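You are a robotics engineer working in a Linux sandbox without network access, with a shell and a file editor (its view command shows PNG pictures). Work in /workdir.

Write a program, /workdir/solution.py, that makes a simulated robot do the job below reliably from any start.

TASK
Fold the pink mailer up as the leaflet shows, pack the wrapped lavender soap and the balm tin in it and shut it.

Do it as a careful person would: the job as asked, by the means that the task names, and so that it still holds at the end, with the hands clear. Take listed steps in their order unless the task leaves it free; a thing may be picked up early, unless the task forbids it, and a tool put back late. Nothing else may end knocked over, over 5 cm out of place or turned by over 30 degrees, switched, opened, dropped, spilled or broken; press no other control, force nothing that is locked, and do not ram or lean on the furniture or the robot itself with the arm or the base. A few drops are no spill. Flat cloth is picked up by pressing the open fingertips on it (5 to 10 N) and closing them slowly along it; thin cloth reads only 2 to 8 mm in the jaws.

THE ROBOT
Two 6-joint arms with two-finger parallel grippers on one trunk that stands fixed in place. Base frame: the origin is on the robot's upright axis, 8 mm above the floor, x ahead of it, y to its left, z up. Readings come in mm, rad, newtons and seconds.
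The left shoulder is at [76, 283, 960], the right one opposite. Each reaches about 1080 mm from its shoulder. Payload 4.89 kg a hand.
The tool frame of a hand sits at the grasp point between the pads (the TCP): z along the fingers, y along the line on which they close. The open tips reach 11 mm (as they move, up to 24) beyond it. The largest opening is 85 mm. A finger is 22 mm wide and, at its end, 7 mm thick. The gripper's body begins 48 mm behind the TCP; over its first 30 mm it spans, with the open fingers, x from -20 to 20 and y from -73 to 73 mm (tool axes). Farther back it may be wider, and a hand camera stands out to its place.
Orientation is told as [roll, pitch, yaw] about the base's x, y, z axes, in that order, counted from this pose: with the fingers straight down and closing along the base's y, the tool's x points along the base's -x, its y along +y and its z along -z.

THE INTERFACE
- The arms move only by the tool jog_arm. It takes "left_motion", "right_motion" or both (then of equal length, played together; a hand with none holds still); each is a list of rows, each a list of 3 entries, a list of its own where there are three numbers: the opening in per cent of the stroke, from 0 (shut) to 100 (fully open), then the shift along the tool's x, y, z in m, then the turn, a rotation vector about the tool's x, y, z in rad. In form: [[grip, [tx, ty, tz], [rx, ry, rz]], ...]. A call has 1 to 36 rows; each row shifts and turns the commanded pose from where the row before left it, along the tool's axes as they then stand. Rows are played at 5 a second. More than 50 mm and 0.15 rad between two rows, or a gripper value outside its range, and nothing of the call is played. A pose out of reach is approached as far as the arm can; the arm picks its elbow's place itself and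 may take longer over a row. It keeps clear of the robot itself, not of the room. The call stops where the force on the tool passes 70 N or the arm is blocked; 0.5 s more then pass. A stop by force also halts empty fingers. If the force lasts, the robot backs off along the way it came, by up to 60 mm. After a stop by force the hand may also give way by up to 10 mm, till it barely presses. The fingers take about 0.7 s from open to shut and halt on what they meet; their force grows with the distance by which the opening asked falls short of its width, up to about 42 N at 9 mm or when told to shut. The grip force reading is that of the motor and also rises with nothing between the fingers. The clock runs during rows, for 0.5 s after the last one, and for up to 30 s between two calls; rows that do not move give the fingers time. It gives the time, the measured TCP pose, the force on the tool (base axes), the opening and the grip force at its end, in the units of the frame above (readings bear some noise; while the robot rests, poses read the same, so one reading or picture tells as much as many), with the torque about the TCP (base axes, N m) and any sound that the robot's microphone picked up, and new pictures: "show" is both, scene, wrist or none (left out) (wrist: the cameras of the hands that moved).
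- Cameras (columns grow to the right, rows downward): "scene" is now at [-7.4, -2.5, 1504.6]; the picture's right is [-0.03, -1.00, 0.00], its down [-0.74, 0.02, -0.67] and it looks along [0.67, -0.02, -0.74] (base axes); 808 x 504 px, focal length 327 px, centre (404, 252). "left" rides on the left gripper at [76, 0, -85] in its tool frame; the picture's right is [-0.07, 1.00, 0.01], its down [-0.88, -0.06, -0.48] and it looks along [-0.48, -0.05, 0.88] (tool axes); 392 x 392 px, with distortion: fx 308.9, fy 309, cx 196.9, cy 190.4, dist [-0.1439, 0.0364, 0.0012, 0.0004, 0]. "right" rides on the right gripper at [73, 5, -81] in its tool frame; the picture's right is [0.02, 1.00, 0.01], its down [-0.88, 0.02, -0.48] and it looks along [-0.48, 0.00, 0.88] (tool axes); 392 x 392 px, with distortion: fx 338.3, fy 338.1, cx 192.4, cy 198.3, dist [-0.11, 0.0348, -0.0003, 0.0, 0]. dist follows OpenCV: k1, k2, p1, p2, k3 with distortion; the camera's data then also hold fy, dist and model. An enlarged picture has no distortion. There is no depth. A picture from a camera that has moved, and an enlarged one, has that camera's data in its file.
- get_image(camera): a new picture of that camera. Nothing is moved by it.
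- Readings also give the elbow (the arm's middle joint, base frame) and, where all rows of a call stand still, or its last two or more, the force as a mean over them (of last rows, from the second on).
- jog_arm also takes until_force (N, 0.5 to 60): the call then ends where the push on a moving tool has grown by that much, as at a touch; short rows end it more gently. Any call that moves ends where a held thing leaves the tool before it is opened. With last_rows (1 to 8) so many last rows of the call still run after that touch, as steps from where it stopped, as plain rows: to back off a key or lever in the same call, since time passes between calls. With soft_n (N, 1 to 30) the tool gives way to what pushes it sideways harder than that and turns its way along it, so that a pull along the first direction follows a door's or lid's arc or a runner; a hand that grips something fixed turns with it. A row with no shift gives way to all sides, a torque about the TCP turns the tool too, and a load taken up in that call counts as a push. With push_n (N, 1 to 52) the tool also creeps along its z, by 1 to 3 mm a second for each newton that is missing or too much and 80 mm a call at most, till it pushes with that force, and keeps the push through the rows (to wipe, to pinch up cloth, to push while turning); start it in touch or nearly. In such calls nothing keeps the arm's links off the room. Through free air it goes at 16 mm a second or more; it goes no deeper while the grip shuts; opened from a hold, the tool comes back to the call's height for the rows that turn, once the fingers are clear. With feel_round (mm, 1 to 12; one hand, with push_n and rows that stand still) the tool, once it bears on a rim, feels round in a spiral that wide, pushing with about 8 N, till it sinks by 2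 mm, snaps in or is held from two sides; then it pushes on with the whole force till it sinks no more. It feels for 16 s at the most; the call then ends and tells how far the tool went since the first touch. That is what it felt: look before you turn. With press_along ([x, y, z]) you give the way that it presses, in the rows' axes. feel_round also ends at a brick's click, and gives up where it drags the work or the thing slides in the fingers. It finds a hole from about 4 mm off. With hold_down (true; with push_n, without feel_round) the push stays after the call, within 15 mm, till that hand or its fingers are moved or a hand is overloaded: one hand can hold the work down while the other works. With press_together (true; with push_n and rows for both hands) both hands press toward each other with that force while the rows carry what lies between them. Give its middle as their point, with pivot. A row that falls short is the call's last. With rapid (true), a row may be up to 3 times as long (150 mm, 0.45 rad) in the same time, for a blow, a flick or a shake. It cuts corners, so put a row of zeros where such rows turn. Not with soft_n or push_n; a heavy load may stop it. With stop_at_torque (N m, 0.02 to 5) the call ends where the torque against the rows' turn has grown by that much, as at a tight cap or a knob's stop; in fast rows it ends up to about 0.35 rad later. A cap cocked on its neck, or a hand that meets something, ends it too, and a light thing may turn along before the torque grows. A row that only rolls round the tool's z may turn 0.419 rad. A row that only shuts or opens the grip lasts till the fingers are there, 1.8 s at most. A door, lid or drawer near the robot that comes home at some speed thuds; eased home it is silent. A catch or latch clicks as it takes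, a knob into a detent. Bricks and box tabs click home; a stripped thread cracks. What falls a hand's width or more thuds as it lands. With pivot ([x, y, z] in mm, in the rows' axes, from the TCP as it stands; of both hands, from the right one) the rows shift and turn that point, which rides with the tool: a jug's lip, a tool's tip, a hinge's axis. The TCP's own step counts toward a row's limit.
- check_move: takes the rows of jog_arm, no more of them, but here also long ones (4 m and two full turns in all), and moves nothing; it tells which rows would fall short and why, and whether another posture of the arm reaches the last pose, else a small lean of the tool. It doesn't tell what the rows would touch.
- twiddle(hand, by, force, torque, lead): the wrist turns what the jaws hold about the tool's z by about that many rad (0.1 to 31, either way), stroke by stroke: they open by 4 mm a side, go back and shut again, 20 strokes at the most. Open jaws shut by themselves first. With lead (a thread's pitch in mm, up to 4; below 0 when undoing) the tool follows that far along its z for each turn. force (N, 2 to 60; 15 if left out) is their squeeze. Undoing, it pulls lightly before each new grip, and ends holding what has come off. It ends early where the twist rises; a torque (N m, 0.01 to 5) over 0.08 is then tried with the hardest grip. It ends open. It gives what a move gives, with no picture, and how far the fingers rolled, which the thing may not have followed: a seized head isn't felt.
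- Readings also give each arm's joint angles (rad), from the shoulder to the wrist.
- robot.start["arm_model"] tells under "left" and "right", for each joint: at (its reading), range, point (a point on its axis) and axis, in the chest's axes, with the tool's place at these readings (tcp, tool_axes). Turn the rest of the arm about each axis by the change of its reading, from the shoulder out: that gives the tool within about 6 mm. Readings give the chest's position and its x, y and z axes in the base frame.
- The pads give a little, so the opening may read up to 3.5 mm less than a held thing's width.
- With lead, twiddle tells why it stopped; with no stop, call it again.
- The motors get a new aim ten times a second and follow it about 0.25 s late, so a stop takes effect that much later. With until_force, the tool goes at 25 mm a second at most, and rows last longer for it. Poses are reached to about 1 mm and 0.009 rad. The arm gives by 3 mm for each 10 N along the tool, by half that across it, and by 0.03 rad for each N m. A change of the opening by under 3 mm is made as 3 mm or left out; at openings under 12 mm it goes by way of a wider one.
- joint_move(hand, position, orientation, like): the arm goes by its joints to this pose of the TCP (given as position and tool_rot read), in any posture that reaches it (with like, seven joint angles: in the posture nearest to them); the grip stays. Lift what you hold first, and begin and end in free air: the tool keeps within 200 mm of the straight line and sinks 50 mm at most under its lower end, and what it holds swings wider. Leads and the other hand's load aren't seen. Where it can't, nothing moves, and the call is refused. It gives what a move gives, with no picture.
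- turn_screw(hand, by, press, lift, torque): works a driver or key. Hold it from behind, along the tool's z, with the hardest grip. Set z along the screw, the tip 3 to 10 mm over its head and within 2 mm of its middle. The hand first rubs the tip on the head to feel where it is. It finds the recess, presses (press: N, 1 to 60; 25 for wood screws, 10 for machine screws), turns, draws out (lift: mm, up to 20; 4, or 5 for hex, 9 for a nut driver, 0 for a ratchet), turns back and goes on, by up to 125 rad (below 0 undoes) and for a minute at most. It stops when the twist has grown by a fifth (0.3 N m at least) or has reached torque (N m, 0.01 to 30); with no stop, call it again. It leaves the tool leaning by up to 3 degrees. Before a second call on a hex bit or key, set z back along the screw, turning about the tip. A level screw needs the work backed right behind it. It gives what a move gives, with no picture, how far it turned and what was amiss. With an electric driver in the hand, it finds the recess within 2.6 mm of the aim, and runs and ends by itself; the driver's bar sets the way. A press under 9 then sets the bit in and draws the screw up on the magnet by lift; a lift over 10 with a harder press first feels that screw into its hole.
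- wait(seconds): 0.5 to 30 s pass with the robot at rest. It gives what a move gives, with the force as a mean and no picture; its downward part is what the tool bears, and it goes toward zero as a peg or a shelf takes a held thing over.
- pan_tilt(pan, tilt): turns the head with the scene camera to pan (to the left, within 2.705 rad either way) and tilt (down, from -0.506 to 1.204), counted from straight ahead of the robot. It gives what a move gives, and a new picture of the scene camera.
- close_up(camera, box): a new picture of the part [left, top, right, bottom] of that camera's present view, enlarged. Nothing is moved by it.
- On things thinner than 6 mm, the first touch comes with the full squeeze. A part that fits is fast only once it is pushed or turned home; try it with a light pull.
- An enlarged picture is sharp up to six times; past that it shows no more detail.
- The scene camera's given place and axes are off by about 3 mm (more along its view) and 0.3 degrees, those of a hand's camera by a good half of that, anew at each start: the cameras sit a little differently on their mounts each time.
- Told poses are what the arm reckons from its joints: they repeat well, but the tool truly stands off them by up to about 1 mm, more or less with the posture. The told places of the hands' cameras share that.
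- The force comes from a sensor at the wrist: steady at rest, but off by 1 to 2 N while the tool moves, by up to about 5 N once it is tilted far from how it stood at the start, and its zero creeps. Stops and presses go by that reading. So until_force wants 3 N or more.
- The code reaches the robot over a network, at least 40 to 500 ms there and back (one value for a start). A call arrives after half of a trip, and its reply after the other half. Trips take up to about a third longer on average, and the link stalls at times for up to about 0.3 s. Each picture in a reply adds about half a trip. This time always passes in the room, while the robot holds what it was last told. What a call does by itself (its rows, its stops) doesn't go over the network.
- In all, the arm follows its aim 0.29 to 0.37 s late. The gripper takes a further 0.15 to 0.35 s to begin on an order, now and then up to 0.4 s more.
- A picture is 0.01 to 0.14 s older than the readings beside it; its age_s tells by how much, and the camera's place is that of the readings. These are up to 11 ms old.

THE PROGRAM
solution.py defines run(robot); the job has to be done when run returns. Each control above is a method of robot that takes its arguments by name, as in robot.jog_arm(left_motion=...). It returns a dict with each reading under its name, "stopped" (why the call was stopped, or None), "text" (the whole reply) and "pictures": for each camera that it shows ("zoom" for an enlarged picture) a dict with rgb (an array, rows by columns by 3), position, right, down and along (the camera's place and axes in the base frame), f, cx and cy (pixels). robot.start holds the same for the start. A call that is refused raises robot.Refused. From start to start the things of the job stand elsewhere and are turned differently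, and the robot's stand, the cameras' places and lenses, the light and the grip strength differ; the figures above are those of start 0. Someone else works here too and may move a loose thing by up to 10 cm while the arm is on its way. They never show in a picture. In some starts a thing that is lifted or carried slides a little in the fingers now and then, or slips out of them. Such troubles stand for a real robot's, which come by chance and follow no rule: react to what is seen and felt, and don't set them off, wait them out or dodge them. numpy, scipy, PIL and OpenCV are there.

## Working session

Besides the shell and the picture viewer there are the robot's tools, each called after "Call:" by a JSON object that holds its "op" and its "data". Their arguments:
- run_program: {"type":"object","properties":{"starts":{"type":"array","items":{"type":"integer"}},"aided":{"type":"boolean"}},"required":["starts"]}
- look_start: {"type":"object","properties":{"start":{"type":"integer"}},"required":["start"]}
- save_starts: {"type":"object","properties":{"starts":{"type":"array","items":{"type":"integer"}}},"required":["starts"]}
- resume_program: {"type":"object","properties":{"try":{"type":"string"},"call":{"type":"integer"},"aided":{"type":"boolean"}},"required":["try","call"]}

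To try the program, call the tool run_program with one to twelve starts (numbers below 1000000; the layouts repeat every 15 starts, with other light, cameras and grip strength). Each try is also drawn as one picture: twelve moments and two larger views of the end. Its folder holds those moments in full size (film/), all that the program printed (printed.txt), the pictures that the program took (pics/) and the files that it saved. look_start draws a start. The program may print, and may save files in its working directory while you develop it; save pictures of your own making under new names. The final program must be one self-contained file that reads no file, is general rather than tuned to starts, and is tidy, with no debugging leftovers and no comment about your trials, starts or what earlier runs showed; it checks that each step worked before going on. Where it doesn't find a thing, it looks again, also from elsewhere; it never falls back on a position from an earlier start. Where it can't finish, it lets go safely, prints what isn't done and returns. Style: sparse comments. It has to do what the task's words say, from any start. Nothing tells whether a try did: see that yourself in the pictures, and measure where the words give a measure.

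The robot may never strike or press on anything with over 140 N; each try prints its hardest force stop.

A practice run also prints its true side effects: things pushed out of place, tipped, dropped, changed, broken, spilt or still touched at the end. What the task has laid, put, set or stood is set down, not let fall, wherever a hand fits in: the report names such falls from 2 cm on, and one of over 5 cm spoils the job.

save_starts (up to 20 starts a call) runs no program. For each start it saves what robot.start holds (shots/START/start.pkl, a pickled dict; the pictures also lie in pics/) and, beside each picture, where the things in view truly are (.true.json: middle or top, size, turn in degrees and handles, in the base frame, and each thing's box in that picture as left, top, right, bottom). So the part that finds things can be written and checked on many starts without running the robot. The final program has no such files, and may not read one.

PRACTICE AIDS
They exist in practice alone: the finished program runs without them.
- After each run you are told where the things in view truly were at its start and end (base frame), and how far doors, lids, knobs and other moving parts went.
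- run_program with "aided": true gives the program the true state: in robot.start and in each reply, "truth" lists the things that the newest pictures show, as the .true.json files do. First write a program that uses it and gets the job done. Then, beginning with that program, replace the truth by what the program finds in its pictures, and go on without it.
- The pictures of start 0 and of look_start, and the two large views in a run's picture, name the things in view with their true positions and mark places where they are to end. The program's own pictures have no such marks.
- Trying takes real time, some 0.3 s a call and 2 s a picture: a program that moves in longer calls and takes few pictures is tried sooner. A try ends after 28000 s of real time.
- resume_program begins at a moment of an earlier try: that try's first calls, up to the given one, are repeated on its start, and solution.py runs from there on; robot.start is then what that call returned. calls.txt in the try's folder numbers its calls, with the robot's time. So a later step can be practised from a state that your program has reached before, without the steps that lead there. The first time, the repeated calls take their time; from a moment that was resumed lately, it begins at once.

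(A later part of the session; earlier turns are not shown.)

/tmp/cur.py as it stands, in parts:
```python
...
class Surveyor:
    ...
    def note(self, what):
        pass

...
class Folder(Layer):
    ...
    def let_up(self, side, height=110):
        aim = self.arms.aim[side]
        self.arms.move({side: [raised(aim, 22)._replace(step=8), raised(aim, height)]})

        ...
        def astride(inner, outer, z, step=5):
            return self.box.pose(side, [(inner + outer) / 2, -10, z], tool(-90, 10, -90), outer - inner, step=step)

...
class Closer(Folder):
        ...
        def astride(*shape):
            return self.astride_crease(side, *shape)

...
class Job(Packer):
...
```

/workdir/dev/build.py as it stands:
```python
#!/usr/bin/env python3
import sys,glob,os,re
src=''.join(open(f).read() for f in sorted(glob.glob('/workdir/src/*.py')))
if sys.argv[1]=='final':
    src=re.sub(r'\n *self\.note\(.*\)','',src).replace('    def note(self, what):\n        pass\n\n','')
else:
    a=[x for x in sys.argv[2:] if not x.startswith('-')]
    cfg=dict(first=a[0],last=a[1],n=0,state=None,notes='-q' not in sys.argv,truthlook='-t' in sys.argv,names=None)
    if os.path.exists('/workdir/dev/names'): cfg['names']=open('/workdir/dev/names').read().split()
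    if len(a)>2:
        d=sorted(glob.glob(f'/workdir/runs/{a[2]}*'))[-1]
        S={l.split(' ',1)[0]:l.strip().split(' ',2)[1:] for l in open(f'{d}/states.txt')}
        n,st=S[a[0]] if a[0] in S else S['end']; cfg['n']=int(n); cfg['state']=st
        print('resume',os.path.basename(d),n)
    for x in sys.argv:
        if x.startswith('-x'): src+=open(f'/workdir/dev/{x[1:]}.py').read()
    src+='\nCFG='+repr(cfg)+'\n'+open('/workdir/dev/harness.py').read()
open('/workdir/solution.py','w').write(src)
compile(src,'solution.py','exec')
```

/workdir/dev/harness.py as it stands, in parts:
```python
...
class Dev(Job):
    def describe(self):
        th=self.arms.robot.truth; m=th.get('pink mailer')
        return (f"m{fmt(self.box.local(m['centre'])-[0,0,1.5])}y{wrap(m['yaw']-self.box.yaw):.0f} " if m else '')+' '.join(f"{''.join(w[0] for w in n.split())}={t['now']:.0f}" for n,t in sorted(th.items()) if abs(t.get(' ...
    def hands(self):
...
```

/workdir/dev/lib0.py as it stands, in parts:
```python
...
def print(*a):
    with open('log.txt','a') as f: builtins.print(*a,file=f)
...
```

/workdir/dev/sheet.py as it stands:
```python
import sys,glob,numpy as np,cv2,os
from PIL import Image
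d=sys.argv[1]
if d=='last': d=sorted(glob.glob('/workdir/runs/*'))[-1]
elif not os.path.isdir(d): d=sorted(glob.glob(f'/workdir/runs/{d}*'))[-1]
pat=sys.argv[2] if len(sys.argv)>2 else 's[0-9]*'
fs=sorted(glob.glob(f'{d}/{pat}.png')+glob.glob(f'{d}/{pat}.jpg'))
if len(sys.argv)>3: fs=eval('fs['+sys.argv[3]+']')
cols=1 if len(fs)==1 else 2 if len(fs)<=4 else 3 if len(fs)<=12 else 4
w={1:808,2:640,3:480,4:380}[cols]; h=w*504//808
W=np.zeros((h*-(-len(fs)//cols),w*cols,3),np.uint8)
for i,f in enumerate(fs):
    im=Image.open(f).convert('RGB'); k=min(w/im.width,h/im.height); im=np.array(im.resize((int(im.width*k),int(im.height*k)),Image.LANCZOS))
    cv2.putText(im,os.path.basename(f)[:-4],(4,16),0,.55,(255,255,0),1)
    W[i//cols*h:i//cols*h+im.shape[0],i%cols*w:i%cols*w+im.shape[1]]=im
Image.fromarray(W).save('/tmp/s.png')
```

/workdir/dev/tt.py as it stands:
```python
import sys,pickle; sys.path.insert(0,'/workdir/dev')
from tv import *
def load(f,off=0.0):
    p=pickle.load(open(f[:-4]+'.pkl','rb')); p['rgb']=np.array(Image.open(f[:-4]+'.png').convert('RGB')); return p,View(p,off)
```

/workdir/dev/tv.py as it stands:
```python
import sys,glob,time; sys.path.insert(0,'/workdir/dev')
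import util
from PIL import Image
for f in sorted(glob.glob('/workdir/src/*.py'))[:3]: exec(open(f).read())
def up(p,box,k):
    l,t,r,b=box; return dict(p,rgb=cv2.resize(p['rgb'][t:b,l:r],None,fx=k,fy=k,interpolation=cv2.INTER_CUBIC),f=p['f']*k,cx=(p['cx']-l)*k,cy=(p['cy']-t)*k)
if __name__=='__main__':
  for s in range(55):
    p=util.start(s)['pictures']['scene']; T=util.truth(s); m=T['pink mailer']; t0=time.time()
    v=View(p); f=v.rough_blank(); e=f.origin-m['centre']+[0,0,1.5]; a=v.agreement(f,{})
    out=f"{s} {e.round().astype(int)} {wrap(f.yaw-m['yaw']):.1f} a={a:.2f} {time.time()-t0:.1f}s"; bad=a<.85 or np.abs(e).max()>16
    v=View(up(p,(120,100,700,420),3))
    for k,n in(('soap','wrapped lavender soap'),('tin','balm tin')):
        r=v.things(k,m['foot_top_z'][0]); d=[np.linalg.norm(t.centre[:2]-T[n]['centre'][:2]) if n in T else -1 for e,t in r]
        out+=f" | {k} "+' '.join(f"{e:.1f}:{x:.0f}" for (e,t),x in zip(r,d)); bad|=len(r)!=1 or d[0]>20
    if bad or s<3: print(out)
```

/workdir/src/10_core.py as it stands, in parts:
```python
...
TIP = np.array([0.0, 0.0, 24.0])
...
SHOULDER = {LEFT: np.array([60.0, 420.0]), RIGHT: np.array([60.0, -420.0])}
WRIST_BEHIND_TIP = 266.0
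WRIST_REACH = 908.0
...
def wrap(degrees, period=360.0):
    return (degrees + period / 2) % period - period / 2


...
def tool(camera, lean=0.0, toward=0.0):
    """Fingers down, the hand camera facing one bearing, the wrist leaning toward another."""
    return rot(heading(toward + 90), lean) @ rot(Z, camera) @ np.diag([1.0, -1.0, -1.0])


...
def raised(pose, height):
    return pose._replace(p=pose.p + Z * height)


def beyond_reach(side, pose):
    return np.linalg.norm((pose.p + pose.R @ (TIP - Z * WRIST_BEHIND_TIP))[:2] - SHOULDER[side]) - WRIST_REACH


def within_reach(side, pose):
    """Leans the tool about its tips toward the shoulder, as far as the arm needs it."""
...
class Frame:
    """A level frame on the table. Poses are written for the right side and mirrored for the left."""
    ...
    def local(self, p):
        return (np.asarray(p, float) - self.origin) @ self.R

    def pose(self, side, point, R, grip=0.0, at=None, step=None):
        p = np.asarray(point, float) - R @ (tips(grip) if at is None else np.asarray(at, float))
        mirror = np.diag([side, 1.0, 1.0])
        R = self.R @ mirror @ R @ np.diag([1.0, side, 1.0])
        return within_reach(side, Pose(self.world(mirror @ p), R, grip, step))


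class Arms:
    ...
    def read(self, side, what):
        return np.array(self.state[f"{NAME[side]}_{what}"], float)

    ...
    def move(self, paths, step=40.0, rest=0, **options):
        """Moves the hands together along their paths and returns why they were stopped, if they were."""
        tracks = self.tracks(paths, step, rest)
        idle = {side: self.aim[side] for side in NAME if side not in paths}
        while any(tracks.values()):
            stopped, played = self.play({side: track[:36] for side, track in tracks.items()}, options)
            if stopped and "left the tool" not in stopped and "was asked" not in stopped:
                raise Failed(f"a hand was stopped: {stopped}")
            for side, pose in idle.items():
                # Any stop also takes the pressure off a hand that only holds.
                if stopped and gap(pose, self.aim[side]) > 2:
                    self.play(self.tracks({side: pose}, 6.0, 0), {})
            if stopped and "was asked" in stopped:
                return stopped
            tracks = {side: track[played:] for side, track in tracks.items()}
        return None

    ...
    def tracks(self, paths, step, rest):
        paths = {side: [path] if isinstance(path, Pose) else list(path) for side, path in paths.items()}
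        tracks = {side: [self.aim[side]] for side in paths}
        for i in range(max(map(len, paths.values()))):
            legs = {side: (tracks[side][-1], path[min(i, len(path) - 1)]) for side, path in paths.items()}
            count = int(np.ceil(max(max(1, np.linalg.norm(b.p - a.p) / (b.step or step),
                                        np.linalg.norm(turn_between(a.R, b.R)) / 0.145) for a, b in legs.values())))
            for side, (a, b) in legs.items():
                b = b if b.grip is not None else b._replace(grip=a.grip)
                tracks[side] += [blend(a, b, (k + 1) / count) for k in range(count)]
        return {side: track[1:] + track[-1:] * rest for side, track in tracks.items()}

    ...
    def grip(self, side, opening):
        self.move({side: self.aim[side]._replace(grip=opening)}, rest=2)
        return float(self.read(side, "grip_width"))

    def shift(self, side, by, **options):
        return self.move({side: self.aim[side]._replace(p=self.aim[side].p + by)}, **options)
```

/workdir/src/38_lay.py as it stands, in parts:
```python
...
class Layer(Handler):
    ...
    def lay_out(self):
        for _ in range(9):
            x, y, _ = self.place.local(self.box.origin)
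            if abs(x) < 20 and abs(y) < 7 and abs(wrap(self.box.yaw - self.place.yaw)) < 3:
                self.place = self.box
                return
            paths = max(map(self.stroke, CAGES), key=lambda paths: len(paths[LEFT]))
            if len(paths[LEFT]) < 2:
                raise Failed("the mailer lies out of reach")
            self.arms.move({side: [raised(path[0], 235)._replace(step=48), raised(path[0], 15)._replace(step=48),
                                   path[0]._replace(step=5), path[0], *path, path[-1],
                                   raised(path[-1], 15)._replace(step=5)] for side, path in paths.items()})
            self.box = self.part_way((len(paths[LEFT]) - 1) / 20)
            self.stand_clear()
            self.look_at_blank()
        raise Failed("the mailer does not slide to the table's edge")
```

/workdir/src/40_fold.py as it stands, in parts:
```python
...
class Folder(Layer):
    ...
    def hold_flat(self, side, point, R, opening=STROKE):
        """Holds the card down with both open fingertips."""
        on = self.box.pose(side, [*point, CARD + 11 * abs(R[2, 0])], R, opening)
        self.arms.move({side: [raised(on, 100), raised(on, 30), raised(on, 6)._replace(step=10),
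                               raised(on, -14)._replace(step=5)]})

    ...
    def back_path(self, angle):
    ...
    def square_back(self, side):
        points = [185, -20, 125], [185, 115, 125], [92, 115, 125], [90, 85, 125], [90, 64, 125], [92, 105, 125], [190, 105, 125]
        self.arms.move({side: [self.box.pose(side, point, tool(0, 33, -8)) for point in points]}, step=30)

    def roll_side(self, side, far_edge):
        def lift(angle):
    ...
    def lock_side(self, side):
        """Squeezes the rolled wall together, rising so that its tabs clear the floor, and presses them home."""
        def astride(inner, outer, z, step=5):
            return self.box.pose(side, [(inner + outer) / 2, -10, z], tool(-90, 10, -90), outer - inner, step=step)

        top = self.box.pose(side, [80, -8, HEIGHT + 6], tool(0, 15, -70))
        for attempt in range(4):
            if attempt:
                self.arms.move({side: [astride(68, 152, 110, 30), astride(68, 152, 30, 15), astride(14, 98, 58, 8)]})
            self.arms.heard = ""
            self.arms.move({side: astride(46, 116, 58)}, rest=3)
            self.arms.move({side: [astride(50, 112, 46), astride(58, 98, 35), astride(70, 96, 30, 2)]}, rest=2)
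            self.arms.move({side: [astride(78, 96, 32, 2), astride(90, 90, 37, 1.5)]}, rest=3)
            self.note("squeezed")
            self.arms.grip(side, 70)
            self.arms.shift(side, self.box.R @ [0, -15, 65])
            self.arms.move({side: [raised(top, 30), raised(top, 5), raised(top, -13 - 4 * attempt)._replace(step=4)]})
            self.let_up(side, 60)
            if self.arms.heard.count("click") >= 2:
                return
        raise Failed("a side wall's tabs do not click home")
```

Call:
{"op": "resume_program", "data": {"try": "033_start0", "call": 27, "aided": true}}

```text
start 0: the program ran to its end; ended at 127 s after 54 calls; force stops 0; side effects: none; picture: runs/034_start0/film.png
truly, at the start (base frame, mm): pink mailer middle [801.0, 145.0, 734.0], turned 147.0 degrees; wrapped lavender soap middle [742.0, 341.0, 743.0], turned 17.0 degrees; pink mailer inside top [798.0, 141.0, 735.0], turned 147.0 degrees; balm tin middle [716.0, -222.0, 741.0], turned 176.0 degrees; pink mailer right inner wall middle [638.0, 250.0, 734.0], turned to 0.0 degrees (shut 90.0, open 0.0); pink mailer right wall top middle [666.0, 231.0, 734.0], turned to 0.0 degrees (shut 90.0, open 0.0); pink mailer right outer wall middle [696.0, 213.0, 734.0], turned to -0.0 degrees (shut 90.0, open 0.0); pink mailer right front ear middle [751.0, 280.0, 734.0], turned to -0.0 degrees (shut 90.0, open 0.0); pink mailer tuck flap middle [661.0, -71.0, 734.0], turned to -0.0 degrees (shut 90.0, open 0.0); hair tonic bottle middle [696.0, -408.0, 807.0], turned 156.0 degrees; pink mailer right back ear middle [657.0, 134.0, 734.0], turned to 0.0 degrees (shut 90.0, open 0.0); toothpaste tube middle [821.0, -373.0, 812.0], turned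 33.0 degrees; pink mailer lid middle [706.0, -2.0, 734.0], turned to -0.0 degrees (shut 90.0, open 0.0); pink mailer right lid wing middle [617.0, 55.0, 734.0], turned to 0.0 degrees (shut 90.0, open 0.0); pink mailer left lid wing middle [794.0, -59.0, 734.0], turned to 0.0 degrees (shut 90.0, open 0.0); pink mailer front wall middle [848.0, 218.0, 734.0], turned to 0.0 degrees (shut 90.0, open 0.0)
truly, at the end (base frame, mm): pink mailer middle [731.0, 122.0, 734.0], turned -163.0 degrees; wrapped lavender soap middle [911.0, 393.0, 743.0], turned -1.0 degrees; pink mailer inside top [733.0, 119.0, 736.0], turned -163.0 degrees; balm tin middle [908.0, -217.0, 741.0], turned 172.0 degrees; pink mailer left back ear middle [867.0, 73.0, 734.0], turned to 0.0 degrees (shut 90.0, open 0.0); pink mailer left lid wing middle [883.0, -14.0, 734.0], turned to -0.0 degrees (shut 90.0, open 0.0); pink mailer left outer wall middle [851.0, 159.0, 734.0], turned to 0.0 degrees (shut 90.0, open 0.0); pink mailer left wall top middle [884.0, 169.0, 734.0], turned to 0.0 degrees (shut 90.0, open 0.0); pink mailer left inner wall middle [917.0, 179.0, 734.0], turned to 0.0 degrees (shut 90.0, open 0.0); pink mailer back wall middle [757.0, 38.0, 734.0], turned to -0.0 degrees (shut 90.0, open 0.0); pink mailer right back ear middle [647.0, 6.0, 734.0], turned to 0.0 degrees (shut 90.0, open 0.0); pink mailer right lid wing middle [682.0, -76.0, 734.0], turned to 0.0 degrees (shut 90.0, open 0.0); pink mailer lid middle [782.0, -44.0, 734.0], turned to -0.0 degrees (shut 90.0, open 0.0); pink mailer right outer wall middle [612.0, 86.0, 734.0], turned to -0.0 degrees (shut 90.0, open 0.0); pink mailer left front ear middle [816.0, 239.0, 734.0], turned to 0.0 degrees (shut 90.0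, open 0.0); pink mailer tuck flap middle [806.0, -124.0, 734.0], turned to 0.0 degrees (shut 90.0, open 0.0)
truly, parts that move: pink mailer right inner wall turns from 90 (shut) to 0 (open) degrees: 0 at the start, 0 to 0 on the way, 0 at the end; pink mailer right wall top turns from 90 (shut) to 0 (open) degrees: 0 at the start, 0 to 0 on the way, 0 at the end; pink mailer right outer wall turns from 90 (shut) to 0 (open) degrees: -0 at the start, -0 to -0 on the way, -0 at the end; pink mailer right front ear turns from 90 (shut) to 0 (open) degrees: -0 at the start, -0 to -0 on the way, -0 at the end; pink mailer tuck flap turns from 90 (shut) to 0 (open) degrees: -0 at the start, -0 to -0 on the way, 0 at the end; pink mailer right back ear turns from 90 (shut) to 0 (open) degrees: 0 at the start, 0 to 0 on the way, 0 at the end; pink mailer lid turns from 90 (shut) to 0 (open) degrees: -0 at the start, -0 to -0 on the way, -0 at the end; pink mailer right lid wing turns from 90 (shut) to 0 (open) degrees: 0 at the start, 0 to 0 on the way, 0 at the end
```

```bash
cd /workdir && dev/l
```

```text
/workdir/runs/034_start0
== room 28 t=55
  31 soap: (-267,59) err(-2,0) size(-3,-1) y-0
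  36 tin: (296,38) err(1,0) size(-1,-1)
  39 soap: (-266,63) err(2,-2) size(-3,-2) y0
  41 soap: (-266,63) err(2,-2) size(-3,-2) y-0
  46 slid 2.4 Thing(centre=array([908.8, 391.7, 824.4]), yaw=178.5, length=73.7, width=47.2)
  54 tin: (295,40) err(3,0) size(0,0)
  56 tin: (295,39) err(2,0) size(-1,-1)
  61 slid -3.9 Thing(centre=array([ 912.2, -213.3,  824.4]), yaw=6.9, length=61.2, width=61.2)
  69 soap: (-320,227) err(-3,0) size(-3,-1) y-1
  74 tin: (290,230) err(1,0) size(-1,-1)
== lay 75 t=112
  #78 right hand out of reach: row 4 (row 4: joint 3 at its end (1 is at the shoulder); short by 20.0 mm and 0.0 rad)
  79 blank:  | m(-1,0,0)y-0 
  #80 left hand out of reach: row 8 (row 8: joint 3 at its end (1 is at the shoulder); short by 37.0 mm and 0.0 rad)
s(poses) for side, poses in chunk.items()},
                      **options)
  File "solution.py", line 124, in call
    reply = getattr(self.robot, control)(**arguments)
  File "solution.py", line 1133, in f
    r=getattr(s._r,name)(**kw); s.n+=1
           ~~~~~~~~~~~~^^
Refused: row 1 steps farther than a row can; nothing moved

== done t=127 real=71
```

```bash
cd /workdir && python3 - <<'E'
f='src/10_core.py'; s=open(f).read()
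s=s.replace('''    return np.linalg.norm((pose.p + pose.R @ (TIP - Z * WRIST_BEHIND_TIP))[:2] - SHOULDER[side]) - WRIST_REACH
''','''    wrist = pose.p + pose.R @ (TIP - Z * WRIST_BEHIND_TIP)
    return np.linalg.norm([*wrist[:2] - SHOULDER[side], 1.1 * (wrist[2] - SHOULDER_HEIGHT)]) - WRIST_REACH
''')
s=s.replace('''WRIST_BEHIND_TIP = 266.0''','''SHOULDER_HEIGHT = 960.0
WRIST_BEHIND_TIP = 266.0''')
s=s.replace('''            tracks = {side: track[played:] for side, track in tracks.items()}
''','''            tracks = self.tracks({side: track[played:] for side, track in tracks.items()}, 49.0, 0)
''')
s=s.replace('''        paths = {side: [path] if isinstance(path, Pose) else list(path) for side, path in paths.items()}
''','''        paths = {side: [within_reach(side, pose) for pose in ([path] if isinstance(path, Pose) else path)]
                 for side, path in paths.items()}
''')
open(f,'w').write(s)
E
python3 dev/build.py dev lay wallL 034 -q
```

```text
resume 034_start0 75
```

Call:
{"op": "resume_program", "data": {"try": "034_start0", "call": 75, "aided": true}}

```text
start 0: the program ran to its end; ended at 386 s after 89 calls; force stops 1, the hardest at 76 N; side effects: gift box front is still touched; gift box right back ear is still touched; picture: runs/035_start0/film.png
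truly, at the start (base frame, mm): pink mailer middle [801.0, 145.0, 734.0], turned 147.0 degrees; wrapped lavender soap middle [742.0, 341.0, 743.0], turned 17.0 degrees; pink mailer inside top [798.0, 141.0, 735.0], turned 147.0 degrees; balm tin middle [716.0, -222.0, 741.0], turned 176.0 degrees; pink mailer right inner wall middle [638.0, 250.0, 734.0], turned to 0.0 degrees (shut 90.0, open 0.0); pink mailer right wall top middle [666.0, 231.0, 734.0], turned to 0.0 degrees (shut 90.0, open 0.0); pink mailer right outer wall middle [696.0, 213.0, 734.0], turned to -0.0 degrees (shut 90.0, open 0.0); pink mailer right front ear middle [751.0, 280.0, 734.0], turned to -0.0 degrees (shut 90.0, open 0.0); pink mailer tuck flap middle [661.0, -71.0, 734.0], turned to -0.0 degrees (shut 90.0, open 0.0); hair tonic bottle middle [696.0, -408.0, 807.0], turned 156.0 degrees; pink mailer right back ear middle [657.0, 134.0, 734.0], turned to 0.0 degrees (shut 90.0, open 0.0); toothpaste tube middle [821.0, -373.0, 812.0], turned 33.0 degrees; pink mailer lid middle [706.0, -2.0, 734.0], turned to -0.0 degrees (shut 90.0, open 0.0); pink mailer right lid wing middle [617.0, 55.0, 734.0], turned to 0.0 degrees (shut 90.0, open 0.0); pink mailer left lid wing middle [794.0, -59.0, 734.0], turned to 0.0 degrees (shut 90.0, open 0.0); pink mailer front wall middle [848.0, 218.0, 734.0], turned to 0.0 degrees (shut 90.0, open 0.0)
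truly, at the end (base frame, mm): pink mailer middle [655.0, 74.0, 734.0], turned -102.0 degrees; wrapped lavender soap middle [911.0, 393.0, 743.0], turned -1.0 degrees; pink mailer inside top [659.0, 73.0, 736.0], turned -102.0 degrees; balm tin middle [908.0, -217.0, 741.0], turned 172.0 degrees; pink mailer right back ear middle [702.0, -52.0, 761.0], turned to 18.9 degrees (shut 90.0, open 0.0); pink mailer front wall middle [601.0, 86.0, 765.0], turned to 92.4 degrees (shut 90.0, open 0.0); pink mailer right lid wing middle [770.0, -58.0, 818.0], turned to 0.2 degrees (shut 90.0, open 0.0); pink mailer left front ear middle [640.0, 189.0, 763.0], turned to 41.3 degrees (shut 90.0, open 0.0); pink mailer left outer wall middle [681.0, 196.0, 734.0], turned to 0.0 degrees (shut 90.0, open 0.0); pink mailer right outer wall middle [629.0, -48.0, 734.0], turned to 0.1 degrees (shut 90.0, open 0.0); pink mailer right wall top middle [622.0, -82.0, 734.0], turned to 0.8 degrees (shut 90.0, open 0.0); pink mailer right inner wall middle [614.0, -116.0, 735.0], turned to 0.8 degrees (shut 90.0, open 0.0); pink mailer right front ear middle [606.0, -10.0, 763.0], turned to 84.7 degrees (shut 90.0, open 0.0); pink mailer left wall top middle [688.0, 231.0, 734.0], turned to 0.1 degrees (shut 90.0, open 0.0); pink mailer left back ear middle [750.0, 170.0, 761.0], turned to 17.1 degrees (shut 90.0, open 0.0); pink mailer back wall middle [732.0, 58.0, 756.0], turned to 45.2 degrees (shut 90.0, open 0.0)
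truly, parts that move: pink mailer right inner wall turns from 90 (shut) to 0 (open) degrees: 0 at the start, 0 to 1.1 on the way, 0.8 at the end; pink mailer right wall top turns from 90 (shut) to 0 (open) degrees: 0 at the start, -0.2 to 1.3 on the way, 0.8 at the end; pink mailer right outer wall turns from 90 (shut) to 0 (open) degrees: -0 at the start, -0.8 to 4.9 on the way, 0.1 at the end; pink mailer right front ear turns from 90 (shut) to 0 (open) degrees: -0 at the start, -66.9 to 157.7 on the way, 84.7 at the end; pink mailer tuck flap turns from 90 (shut) to 0 (open) degrees: -0 at the start, -0 to 0.6 on the way, 0.6 at the end; pink mailer right back ear turns from 90 (shut) to 0 (open) degrees: 0 at the start, -0.1 to 19.2 on the way, 18.9 at the end; pink mailer lid turns from 90 (shut) to 0 (open) degrees: -0 at the start, -2.7 to 0.4 on the way, -0.5 at the end; pink mailer right lid wing turns from 90 (shut) to 0 (open) degrees: 0 at the start, 0 to 0.2 on the way, 0.2 at the end
```

```bash
cd /workdir && dev/l
```

```text
/workdir/runs/035_start0
== lay 76 t=112
  80 blank:  | m(0,0,0)y-0 
  84 blank:  | m(0,2,0)y0 
  88 blank:  | m(0,1,0)y0 
  92 blank:  | m(0,1,0)y0 
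  96 blank:  | m(0,1,0)y0 
  100 blank:  | m(-1,1,0)y0 
  104 blank:  | m(-1,1,0)y-0 
== front 105 t=223
  117 pressed: l(-45,-11,21)F(0,1,13)g0.0 r(69,30,3)F(1,-4,27)g85.0
  121 look: f=83 b=29 | m(-1,2,0)y-1 fw=83 lfe=-31 rfe=-31
== back 122 t=267
  126 pressed: l(-31,8,25)F(-2,1,0)g0.0 r(185,1,6)F(1,-5,30)g85.0
  128 pressed: l(-30,9,25)F(-1,1,0)g0.0 r(185,1,6)F(0,-5,30)g85.0
  133 look: f=155 b=107 | m(-4,-25,20)y-1 fw=83 lfe=-31 rfe=-31
== earsL 134 t=309
  153 look: f=144 b=109 lfe=139 lbe=20 | m(-2,-40,25)y1 fw=76 lbe=17 lfe=41 rfe=-31
== earsR 154 t=357
  #164 stops so far: 1, the hardest at 76 N | stopped in row 15 (right hand): the force on the tool passed its limit at 76 N (the readings are from after the stop)
~~~~~~~~~^^^^^^^^^^^^^^^^^^^^^^^^^^^
  File "solution.py", line 881, in crease_flap
    self.arms.move({side: [path(a) for a in angles]}, rest=1)
    ~~~~~~~~~~~~~~^^^^^^^^^^^^^^^^^^^^^^^^^^^^^^^^^^^^^^^^^^^
  File "solution.py", line 149, in move
    raise Failed(f"a hand was stopped: {stopped}")
<run_path>.Failed: a hand was stopped: stopped in row 15 (right hand): the force on the tool passed its limit at 76 N (the readings are from after the stop); the commanded pose is now the measured one

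== done t=386 real=314
```

```bash
cd /workdir && python3 dev/sheet.py 035 's[0-9]*' :9; grep -o "^[0-9a-z]* \|'box':Frame([^)]*)" runs/035_start0/states.txt | paste - - | sed -E 's/(\.[0-9])[0-9]+/\1/g' | head -12
```

```text
lay 	'box':Frame([799.4, 144.5, 732.3],147.3)
80 	'box':Frame([734.8, 124.0, 732.3],195.1)
84 	'box':Frame([674.5, 108.3, 732.3],244.7)
88 	'box':Frame([670.5, 79.7, 732.3],262.7)
92 	'box':Frame([673.5, 74.5, 732.3],266.7)
96 	'box':Frame([673.5, 74.1, 732.3],266.7)
100 	'box':Frame([673.5, 74.3, 732.3],266.7)
104 	'box':Frame([673.9, 74.3, 732.3],267.0)
front 	'box':Frame([673.9, 74.3, 732.3],267.0)
117 	'box':Frame([673.9, 74.3, 732.3],267.0)
121 	'box':Frame([674.1, 75.1, 732.3],266.5)
back 	'box':Frame([674.1, 75.1, 732.3],266.5)
```

View /tmp/s.png

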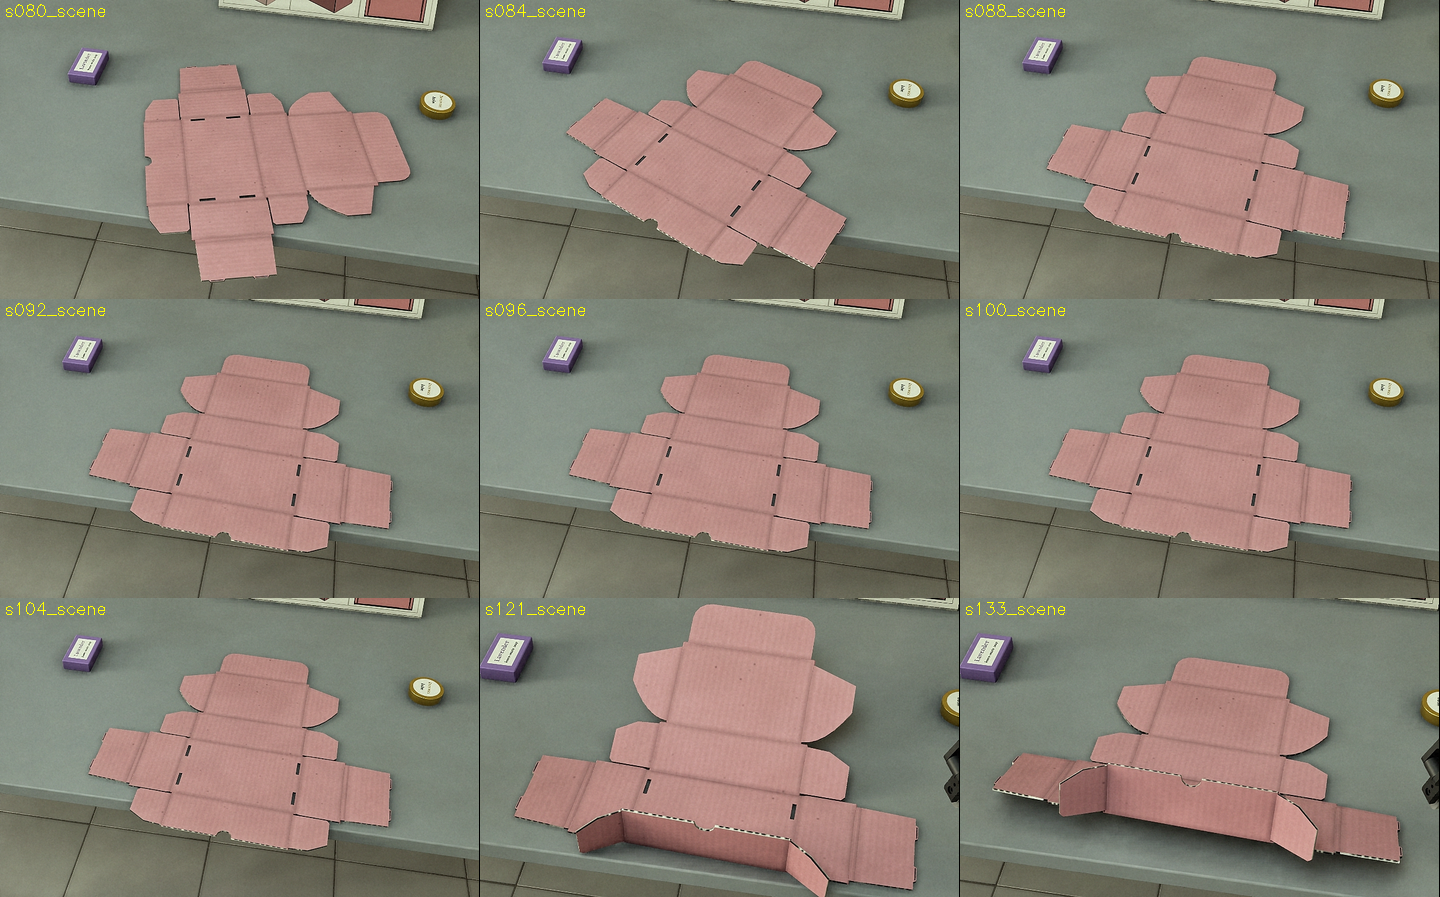

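```bash
cd /workdir && cat > dev/x1.py <<'E'

def _x(self):
    self.hold_flat(-self.lead, [185, 0], tool(0, 20, 0)); self.note("held")
    start = self.back_path(21)
    beside = start._replace(p=start.p + self.box.R @ X * 65*self.lead)
    self.arms.move({self.lead: [self.box.pose(self.lead, [160, -60, 110], tool(-30, 33, -50)),
                            raised(beside, 20), start._replace(step=20)]}); self.note("start")
Job.x=_x
E
grep -n "box.R @" src/40_fold.py src/45_close.py src/50_pack.py
```

```text
src/40_fold.py:76:        outside = under._replace(p=under.p - self.box.R @ Y * 45)
src/40_fold.py:109:        beside = start._replace(p=start.p + self.box.R @ X * 65)
src/40_fold.py:118:        self.arms.shift(self.lead, self.box.R @ [90, 10, 10])
src/40_fold.py:143:        self.arms.move({side: out._replace(p=out.p - self.box.R @ Y * 15)}, step=25)
src/40_fold.py:170:        tilt = rot(self.box.R @ Y, -side * np.degrees(52 / (far_edge + 225)))
src/40_fold.py:171:        outside = lift(16)._replace(p=lift(16).p + self.box.R @ X * side * 40)
src/40_fold.py:194:            self.arms.shift(side, self.box.R @ [0, -15, 65])
src/45_close.py:12:        self.arms.shift(side, self.box.R @ [side * 40, -10, 60])
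```

```bash
cd /workdir && python3 - <<'E'
def sub(f,*pairs):
    f='src/'+f; s=open(f).read()
    for a,b in zip(pairs[::2],pairs[1::2]):
        assert s.count(a)==1,(f,a,s.count(a)); s=s.replace(a,b)
    open(f,'w').write(s)
open('dev/ed.py','w').write('''def sub(f,*pairs):
    import glob
    f,=glob.glob('/workdir/src/'+f+'*'); s=open(f).read()
    for a,b in zip(pairs[::2],pairs[1::2]):
        if isinstance(a,tuple):
            i=s.index(a[0]); j=s.index(a[1],i) if a[1] else len(s); s=s[:i]+b+s[j:]
        else:
            assert s.count(a)==1,(f,a,s.count(a)); s=s.replace(a,b)
    open(f,'w').write(s)
''')
sub('40_fold.py','self.box.R @ X * 65)','self.box.R @ X * self.lead * 65)','self.box.R @ [90, 10, 10]','self.box.R @ [self.lead * 90, 10, 10]')
sub('38_lay.py','abs(y) < 7 and abs(wrap(self.box.yaw - self.place.yaw)) < 3','abs(y) < 9 and abs(wrap(self.box.yaw - self.place.yaw)) < 4.5')
E
python3 dev/build.py dev back wallL 035 -q
```

```text
resume 035_start0 122
```

Call:
{"op": "resume_program", "data": {"try": "035_start0", "call": 122, "aided": true}}

```text
start 0: the program ran to its end; ended at 525 s after 97 calls; force stops 0; side effects: gift box front is still touched; picture: runs/036_start0/film.png
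truly, at the start (base frame, mm): pink mailer middle [801.0, 145.0, 734.0], turned 147.0 degrees; wrapped lavender soap middle [742.0, 341.0, 743.0], turned 17.0 degrees; pink mailer inside top [798.0, 141.0, 735.0], turned 147.0 degrees; balm tin middle [716.0, -222.0, 741.0], turned 176.0 degrees; pink mailer right inner wall middle [638.0, 250.0, 734.0], turned to 0.0 degrees (shut 90.0, open 0.0); pink mailer right wall top middle [666.0, 231.0, 734.0], turned to 0.0 degrees (shut 90.0, open 0.0); pink mailer right outer wall middle [696.0, 213.0, 734.0], turned to -0.0 degrees (shut 90.0, open 0.0); pink mailer right front ear middle [751.0, 280.0, 734.0], turned to -0.0 degrees (shut 90.0, open 0.0); pink mailer tuck flap middle [661.0, -71.0, 734.0], turned to -0.0 degrees (shut 90.0, open 0.0); hair tonic bottle middle [696.0, -408.0, 807.0], turned 156.0 degrees; pink mailer right back ear middle [657.0, 134.0, 734.0], turned to 0.0 degrees (shut 90.0, open 0.0); toothpaste tube middle [821.0, -373.0, 812.0], turned 33.0 degrees; pink mailer lid middle [706.0, -2.0, 734.0], turned to -0.0 degrees (shut 90.0, open 0.0); pink mailer right lid wing middle [617.0, 55.0, 734.0], turned to 0.0 degrees (shut 90.0, open 0.0); pink mailer left lid wing middle [794.0, -59.0, 734.0], turned to 0.0 degrees (shut 90.0, open 0.0); pink mailer front wall middle [848.0, 218.0, 734.0], turned to 0.0 degrees (shut 90.0, open 0.0)
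truly, at the end (base frame, mm): pink mailer middle [675.0, 75.0, 734.0], turned -93.0 degrees; wrapped lavender soap middle [911.0, 393.0, 743.0], turned -1.0 degrees; pink mailer inside top [679.0, 74.0, 736.0], turned -93.0 degrees; balm tin middle [908.0, -217.0, 741.0], turned 172.0 degrees; pink mailer front wall middle [618.0, 77.0, 765.0], turned to 89.6 degrees (shut 90.0, open 0.0); pink mailer left front ear middle [648.0, 169.0, 764.0], turned to 83.3 degrees (shut 90.0, open 0.0); pink mailer right inner wall middle [669.0, -44.0, 801.0], turned to 61.6 degrees (shut 90.0, open 0.0); pink mailer right lid wing middle [745.0, -34.0, 851.0], turned to 0.3 degrees (shut 90.0, open 0.0); pink mailer right front ear middle [639.0, -16.0, 764.0], turned to 85.0 degrees (shut 90.0, open 0.0); pink mailer right wall top middle [668.0, -68.0, 778.0], turned to 39.4 degrees (shut 90.0, open 0.0); pink mailer right back ear middle [707.0, -21.0, 768.0], turned to 81.4 degrees (shut 90.0, open 0.0); pink mailer left back ear middle [717.0, 166.0, 768.0], turned to 81.7 degrees (shut 90.0, open 0.0); pink mailer left outer wall middle [681.0, 199.0, 734.0], turned to 0.6 degrees (shut 90.0, open 0.0); pink mailer right outer wall middle [669.0, -43.0, 754.0], turned to 39.6 degrees (shut 90.0, open 0.0); pink mailer lid middle [751.0, 71.0, 850.0], turned to 0.3 degrees (shut 90.0, open 0.0); pink mailer back wall middle [737.0, 72.0, 765.0], turned to 80.5 degrees (shut 90.0, open 0.0)
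truly, parts that move: pink mailer right inner wall turns from 90 (shut) to 0 (open) degrees: 0 at the start, 0 to 111.5 on the way, 61.6 at the end; pink mailer right wall top turns from 90 (shut) to 0 (open) degrees: 0 at the start, -0.3 to 73.9 on the way, 39.4 at the end; pink mailer right outer wall turns from 90 (shut) to 0 (open) degrees: -0 at the start, -0.8 to 90.4 on the way, 39.6 at the end; pink mailer right front ear turns from 90 (shut) to 0 (open) degrees: -0 at the start, -66.9 to 157.6 on the way, 85 at the end; pink mailer tuck flap turns from 90 (shut) to 0 (open) degrees: -0 at the start, -0 to 0.5 on the way, 0.5 at the end; pink mailer right back ear turns from 90 (shut) to 0 (open) degrees: 0 at the start, -44.5 to 151.1 on the way, 81.4 at the end; pink mailer lid turns from 90 (shut) to 0 (open) degrees: -0 at the start, -4 to 3.9 on the way, 0.3 at the end; pink mailer right lid wing turns from 90 (shut) to 0 (open) degrees: 0 at the start, 0 to 0.3 on the way, 0.3 at the end
```

```bash
cd /workdir && dev/l
```

```text
/workdir/runs/036_start0
== back 123 t=268
  129 pressed: l(-33,14,28)F(-8,2,46)g0.0 r(185,1,6)F(1,-5,29)g85.0
  133 pressed: l(-32,13,25)F(-4,-2,47)g0.0 r(185,1,6)F(0,-3,27)g85.0
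  138 look: f=79 b=88 | m(0,0,0)y0 lbe=-21 lfe=-31 rbe=-21 rfe=-31
== earsL 139 t=314
  158 look: f=83 b=77 lfe=87 lbe=83 | m(1,1,0)y-0 lbe=82 lfe=83 rbe=-21 rfe=-31
== earsR 159 t=363
  178 look: f=84 b=76 lfe=87 rfe=82 lbe=83 rbe=81 | m(1,2,0)y-0 lbe=82 lfe=83 rbe=81 rfe=85
== wallR 179 t=410
  191 squeezed: l(-38,-55,38)F(-2,-1,13)g2.9 r(90,-10,35)F(-2,-2,-7)g9.7
  199 squeezed: l(-39,-55,36)F(-2,0,11)g2.9 r(93,-10,47)F(4,0,8)g64.8
  207 squeezed: l(-39,-55,36)F(-2,0,10)g2.9 r(92,-11,42)F(1,-2,0)g62.3
  215 squeezed: l(-39,-55,36)F(-3,0,10)g2.9 r(94,-9,45)F(3,2,4)g64.4
t call last):
  File "solution.py", line 1196, in run
    steps[i][1]()
    ~~~~~~~~~~~^^
  File "solution.py", line 1118, in <lambda>
    ("wallR", lambda: self.wall(RIGHT)), ("wallL", lambda: self.wall(LEFT)),
                      ~~~~~~~~~^^^^^^^
  File "solution.py", line 1088, in wall
    self.lock_side(side)
    ~~~~~~~~~~~~~~^^^^^^
  File "solution.py", line 933, in lock_side
    raise Failed("a side wall's tabs do not click home")
<run_path>.Failed: a side wall's tabs do not click home

== done t=525 real=455
```

```bash
cd /workdir && python3 - <<'E'
import sys; sys.path.insert(0,'/workdir/dev')
from tt import *
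for f in sorted(glob.glob('runs/036_start0/s1*.pkl')):
    p,v=load(f); print(f[-14:],{k:t.get('now') for k,t in p['truth'].items()})
E
python3 dev/sheet.py 036
```

```text
s138_scene.pkl {'pink mailer': None, 'wrapped lavender soap': None, 'inside': None, 'balm tin': None, 'right front ear': -31.3, 'left front ear': -31.1, 'left lid wing': 0.3, 'right lid wing': 0.2, 'right inner wall': 0.3, 'left inner wall': 0.0, 'right wall top': -0.3, 'left wall top': 0.1, 'right outer wall': 0.0, 'left outer wall': 0.1, 'right back ear': -21.4, 'left back ear': -21.4}
s158_scene.pkl {'pink mailer': None, 'wrapped lavender soap': None, 'inside': None, 'balm tin': None, 'right front ear': -31.2, 'right inner wall': 0.3, 'left inner wall': 0.0, 'left front ear': 83.4, 'right lid wing': 0.2, 'left lid wing': 0.3, 'right wall top': -0.3, 'left wall top': 0.1, 'right outer wall': 0.2, 'left outer wall': 0.0, 'left back ear': 81.8, 'right back ear': -21.4}
s178_scene.pkl {'pink mailer': None, 'wrapped lavender soap': None, 'inside': None, 'balm tin': None, 'right inner wall': 0.3, 'left inner wall': 0.0, 'right front ear': 84.7, 'left front ear': 83.3, 'right lid wing': 0.2, 'left lid wing': 0.3, 'right wall top': -0.3, 'left wall top': 0.1, 'right outer wall': 0.1, 'left outer wall': 0.4, 'right back ear': 81.4, 'left back ear': 81.8}
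```

View /tmp/s.png

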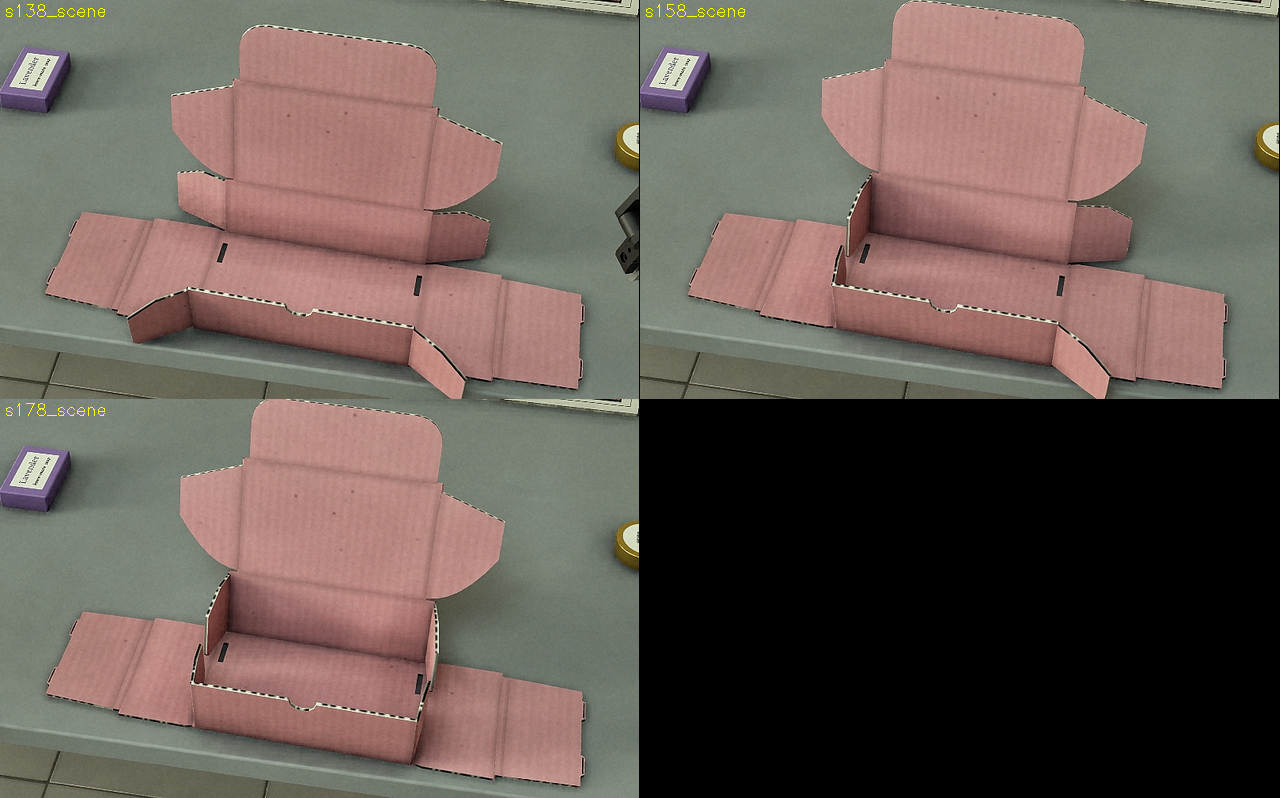

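```bash
cd /workdir && python3 - <<'E'
import sys; sys.path.insert(0,'dev')
from ed import sub
s=open('dev/harness.py').read()
s=s.replace('''        return (f"m{fmt''','''        w=[t for n,t in th.items() if 'wing' in n and abs(t['now'])<3]; B=''
        if m and w and 'back wall' not in th: q=Frame(m['centre'],m['yaw']).local(np.mean([t['centre'] for t in w],0)); B=f"B~{np.degrees(np.arctan2(q[2],q[1]-56.5)):.0f} "
        return B+(f"m{fmt''')
open('dev/harness.py','w').write(s)
sub('40','''            self.arms.grip(side, 70)
            self.arms.shift(side, self.box.R @ [0, -15, 65])
''','''            self.arms.grip(side, 70)
            self.note("opened")
            self.arms.shift(side, self.box.R @ [0, -15, 65])
            self.note("lifted")
''','''            self.let_up(side, 60)
''','''            self.note("topped")
            self.let_up(side, 60)
''','for attempt in range(4)','for attempt in range(1)',
'''        self.arms.move({side: [self.box.pose(side, point, tool(0, 33, -8)) for point in points]}, step=30)
''','''        self.arms.move({side: [self.box.pose(side, point, tool(0, 33, -8)) for point in points]}, step=30)
        self.note("squared")
''','''astride(70, 96, 30, 2)]}, rest=2)
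''','''astride(70, 96, 30, 2)]}, rest=2)
            self.note("low")
''')
E
python3 dev/build.py dev wallR wallR 036
```

```text
resume 036_start0 179
```

Call:
{"op": "resume_program", "data": {"try": "036_start0", "call": 179, "aided": true}}

```text
start 0: the program ran to its end; ended at 465 s after 30 calls; force stops 0; side effects: none; picture: runs/037_start0/film.png
truly, at the start (base frame, mm): pink mailer middle [801.0, 145.0, 734.0], turned 147.0 degrees; wrapped lavender soap middle [742.0, 341.0, 743.0], turned 17.0 degrees; pink mailer inside top [798.0, 141.0, 735.0], turned 147.0 degrees; balm tin middle [716.0, -222.0, 741.0], turned 176.0 degrees; pink mailer right inner wall middle [638.0, 250.0, 734.0], turned to 0.0 degrees (shut 90.0, open 0.0); pink mailer right wall top middle [666.0, 231.0, 734.0], turned to 0.0 degrees (shut 90.0, open 0.0); pink mailer right outer wall middle [696.0, 213.0, 734.0], turned to -0.0 degrees (shut 90.0, open 0.0); pink mailer right front ear middle [751.0, 280.0, 734.0], turned to -0.0 degrees (shut 90.0, open 0.0); pink mailer tuck flap middle [661.0, -71.0, 734.0], turned to -0.0 degrees (shut 90.0, open 0.0); hair tonic bottle middle [696.0, -408.0, 807.0], turned 156.0 degrees; pink mailer right back ear middle [657.0, 134.0, 734.0], turned to 0.0 degrees (shut 90.0, open 0.0); toothpaste tube middle [821.0, -373.0, 812.0], turned 33.0 degrees; pink mailer lid middle [706.0, -2.0, 734.0], turned to -0.0 degrees (shut 90.0, open 0.0); pink mailer right lid wing middle [617.0, 55.0, 734.0], turned to 0.0 degrees (shut 90.0, open 0.0); pink mailer left lid wing middle [794.0, -59.0, 734.0], turned to 0.0 degrees (shut 90.0, open 0.0); pink mailer front wall middle [848.0, 218.0, 734.0], turned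 to 0.0 degrees (shut 90.0, open 0.0)
truly, at the end (base frame, mm): pink mailer middle [675.0, 74.0, 734.0], turned -93.0 degrees; wrapped lavender soap middle [911.0, 393.0, 743.0], turned -1.0 degrees; pink mailer inside top [679.0, 74.0, 735.0], turned -93.0 degrees; balm tin middle [908.0, -217.0, 741.0], turned 172.0 degrees; pink mailer right lid wing middle [730.0, -34.0, 852.0], turned to 0.7 degrees (shut 90.0, open 0.0); pink mailer left lid wing middle [740.0, 176.0, 852.0], turned to 0.3 degrees (shut 90.0, open 0.0); pink mailer right wall top middle [671.0, -16.0, 797.0], turned to 86.5 degrees (shut 90.0, open 0.0); pink mailer left inner wall middle [684.0, 268.0, 736.0], turned to 0.8 degrees (shut 90.0, open 0.0); pink mailer left front ear middle [648.0, 168.0, 764.0], turned to 83.3 degrees (shut 90.0, open 0.0); pink mailer right front ear middle [639.0, -15.0, 764.0], turned to 89.5 degrees (shut 90.0, open 0.0); pink mailer left wall top middle [683.0, 233.0, 735.0], turned to 1.0 degrees (shut 90.0, open 0.0); pink mailer right outer wall middle [670.0, -20.0, 766.0], turned to 89.6 degrees (shut 90.0, open 0.0); pink mailer right inner wall middle [671.0, -12.0, 766.0], turned to 92.8 degrees (shut 90.0, open 0.0); pink mailer left outer wall middle [681.0, 199.0, 734.0], turned to 0.7 degrees (shut 90.0, open 0.0); pink mailer left back ear middle [712.0, 166.0, 765.0], turned to 81.7 degrees (shut 90.0, open 0.0); pink mailer right back ear middle [703.0, -18.0, 765.0], turned to 89.5 degrees (shut 90.0, open 0.0)
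truly, parts that move: pink mailer right inner wall turns from 90 (shut) to 0 (open) degrees: 0 at the start, 0 to 109.9 on the way, 92.8 at the end; pink mailer right wall top turns from 90 (shut) to 0 (open) degrees: 0 at the start, -0.3 to 92.7 on the way, 86.5 at the end; pink mailer right outer wall turns from 90 (shut) to 0 (open) degrees: -0 at the start, -0.1 to 90.4 on the way, 89.6 at the end; pink mailer right front ear turns from 90 (shut) to 0 (open) degrees: -0 at the start, -31.3 to 157.6 on the way, 89.5 at the end; pink mailer tuck flap turns from 90 (shut) to 0 (open) degrees: -0 at the start, -0 to 0.5 on the way, 0.5 at the end; pink mailer right back ear turns from 90 (shut) to 0 (open) degrees: 0 at the start, -44.5 to 151.1 on the way, 89.5 at the end; pink mailer lid turns from 90 (shut) to 0 (open) degrees: -0 at the start, -4 to 3.9 on the way, 0.5 at the end; pink mailer right lid wing turns from 90 (shut) to 0 (open) degrees: 0 at the start, 0 to 0.7 on the way, 0.7 at the end
```

```bash
cd /workdir && dev/l | cut -c1-200 | head -9; python3 dev/sheet.py last
```

```text
/workdir/runs/037_start0
== wallR 180 t=411
  184 squared: l(-38,-56,37)F(-1,1,0)g2.9 r(190,105,126)F(1,0,-1)g0.0 | m(0,1,0)y-0 bw=84 lbe=82 lfe=83 rbe=81 rfe=85
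  190 over: l(-38,-55,36)F(-2,0,9)g2.9 r(42,-12,64)F(1,0,2)g0.0 | m(-1,2,0)y1 bw=83 lbe=82 lfe=83 riw=21 rwt=77
  193 low: l(-38,-56,36)F(-1,0,9)g2.9 r(83,-10,31)F(-2,-1,2)g26.3 | m(0,1,0)y-0 bw=84 lbe=82 lfe=83 riw=63
  195 squeezed: l(-38,-55,36)F(-3,-1,10)g2.9 r(90,-10,35)F(-1,-1,-6)g9.7 | m(0,1,1)y-0 bw=85 lbe=82 lfe=83 riw=110 rwt=70
  197 opened: l(-38,-55,36)F(-1,0,9)g2.9 r(90,-12,42)F(0,0,-1)g69.8 | m(0,1,0)y-0 bw=84 lbe=82 lfe=83 riw=105 rwt=74
  199 lifted: l(-38,-55,36)F(-1,0,9)g2.9 r(91,-26,110)F(0,-1,0)g69.8 | m(0,1,0)y-0 bw=84 lbe=82 lfe=83 riw=105 rwt=74
  #201 heard: click, click
```

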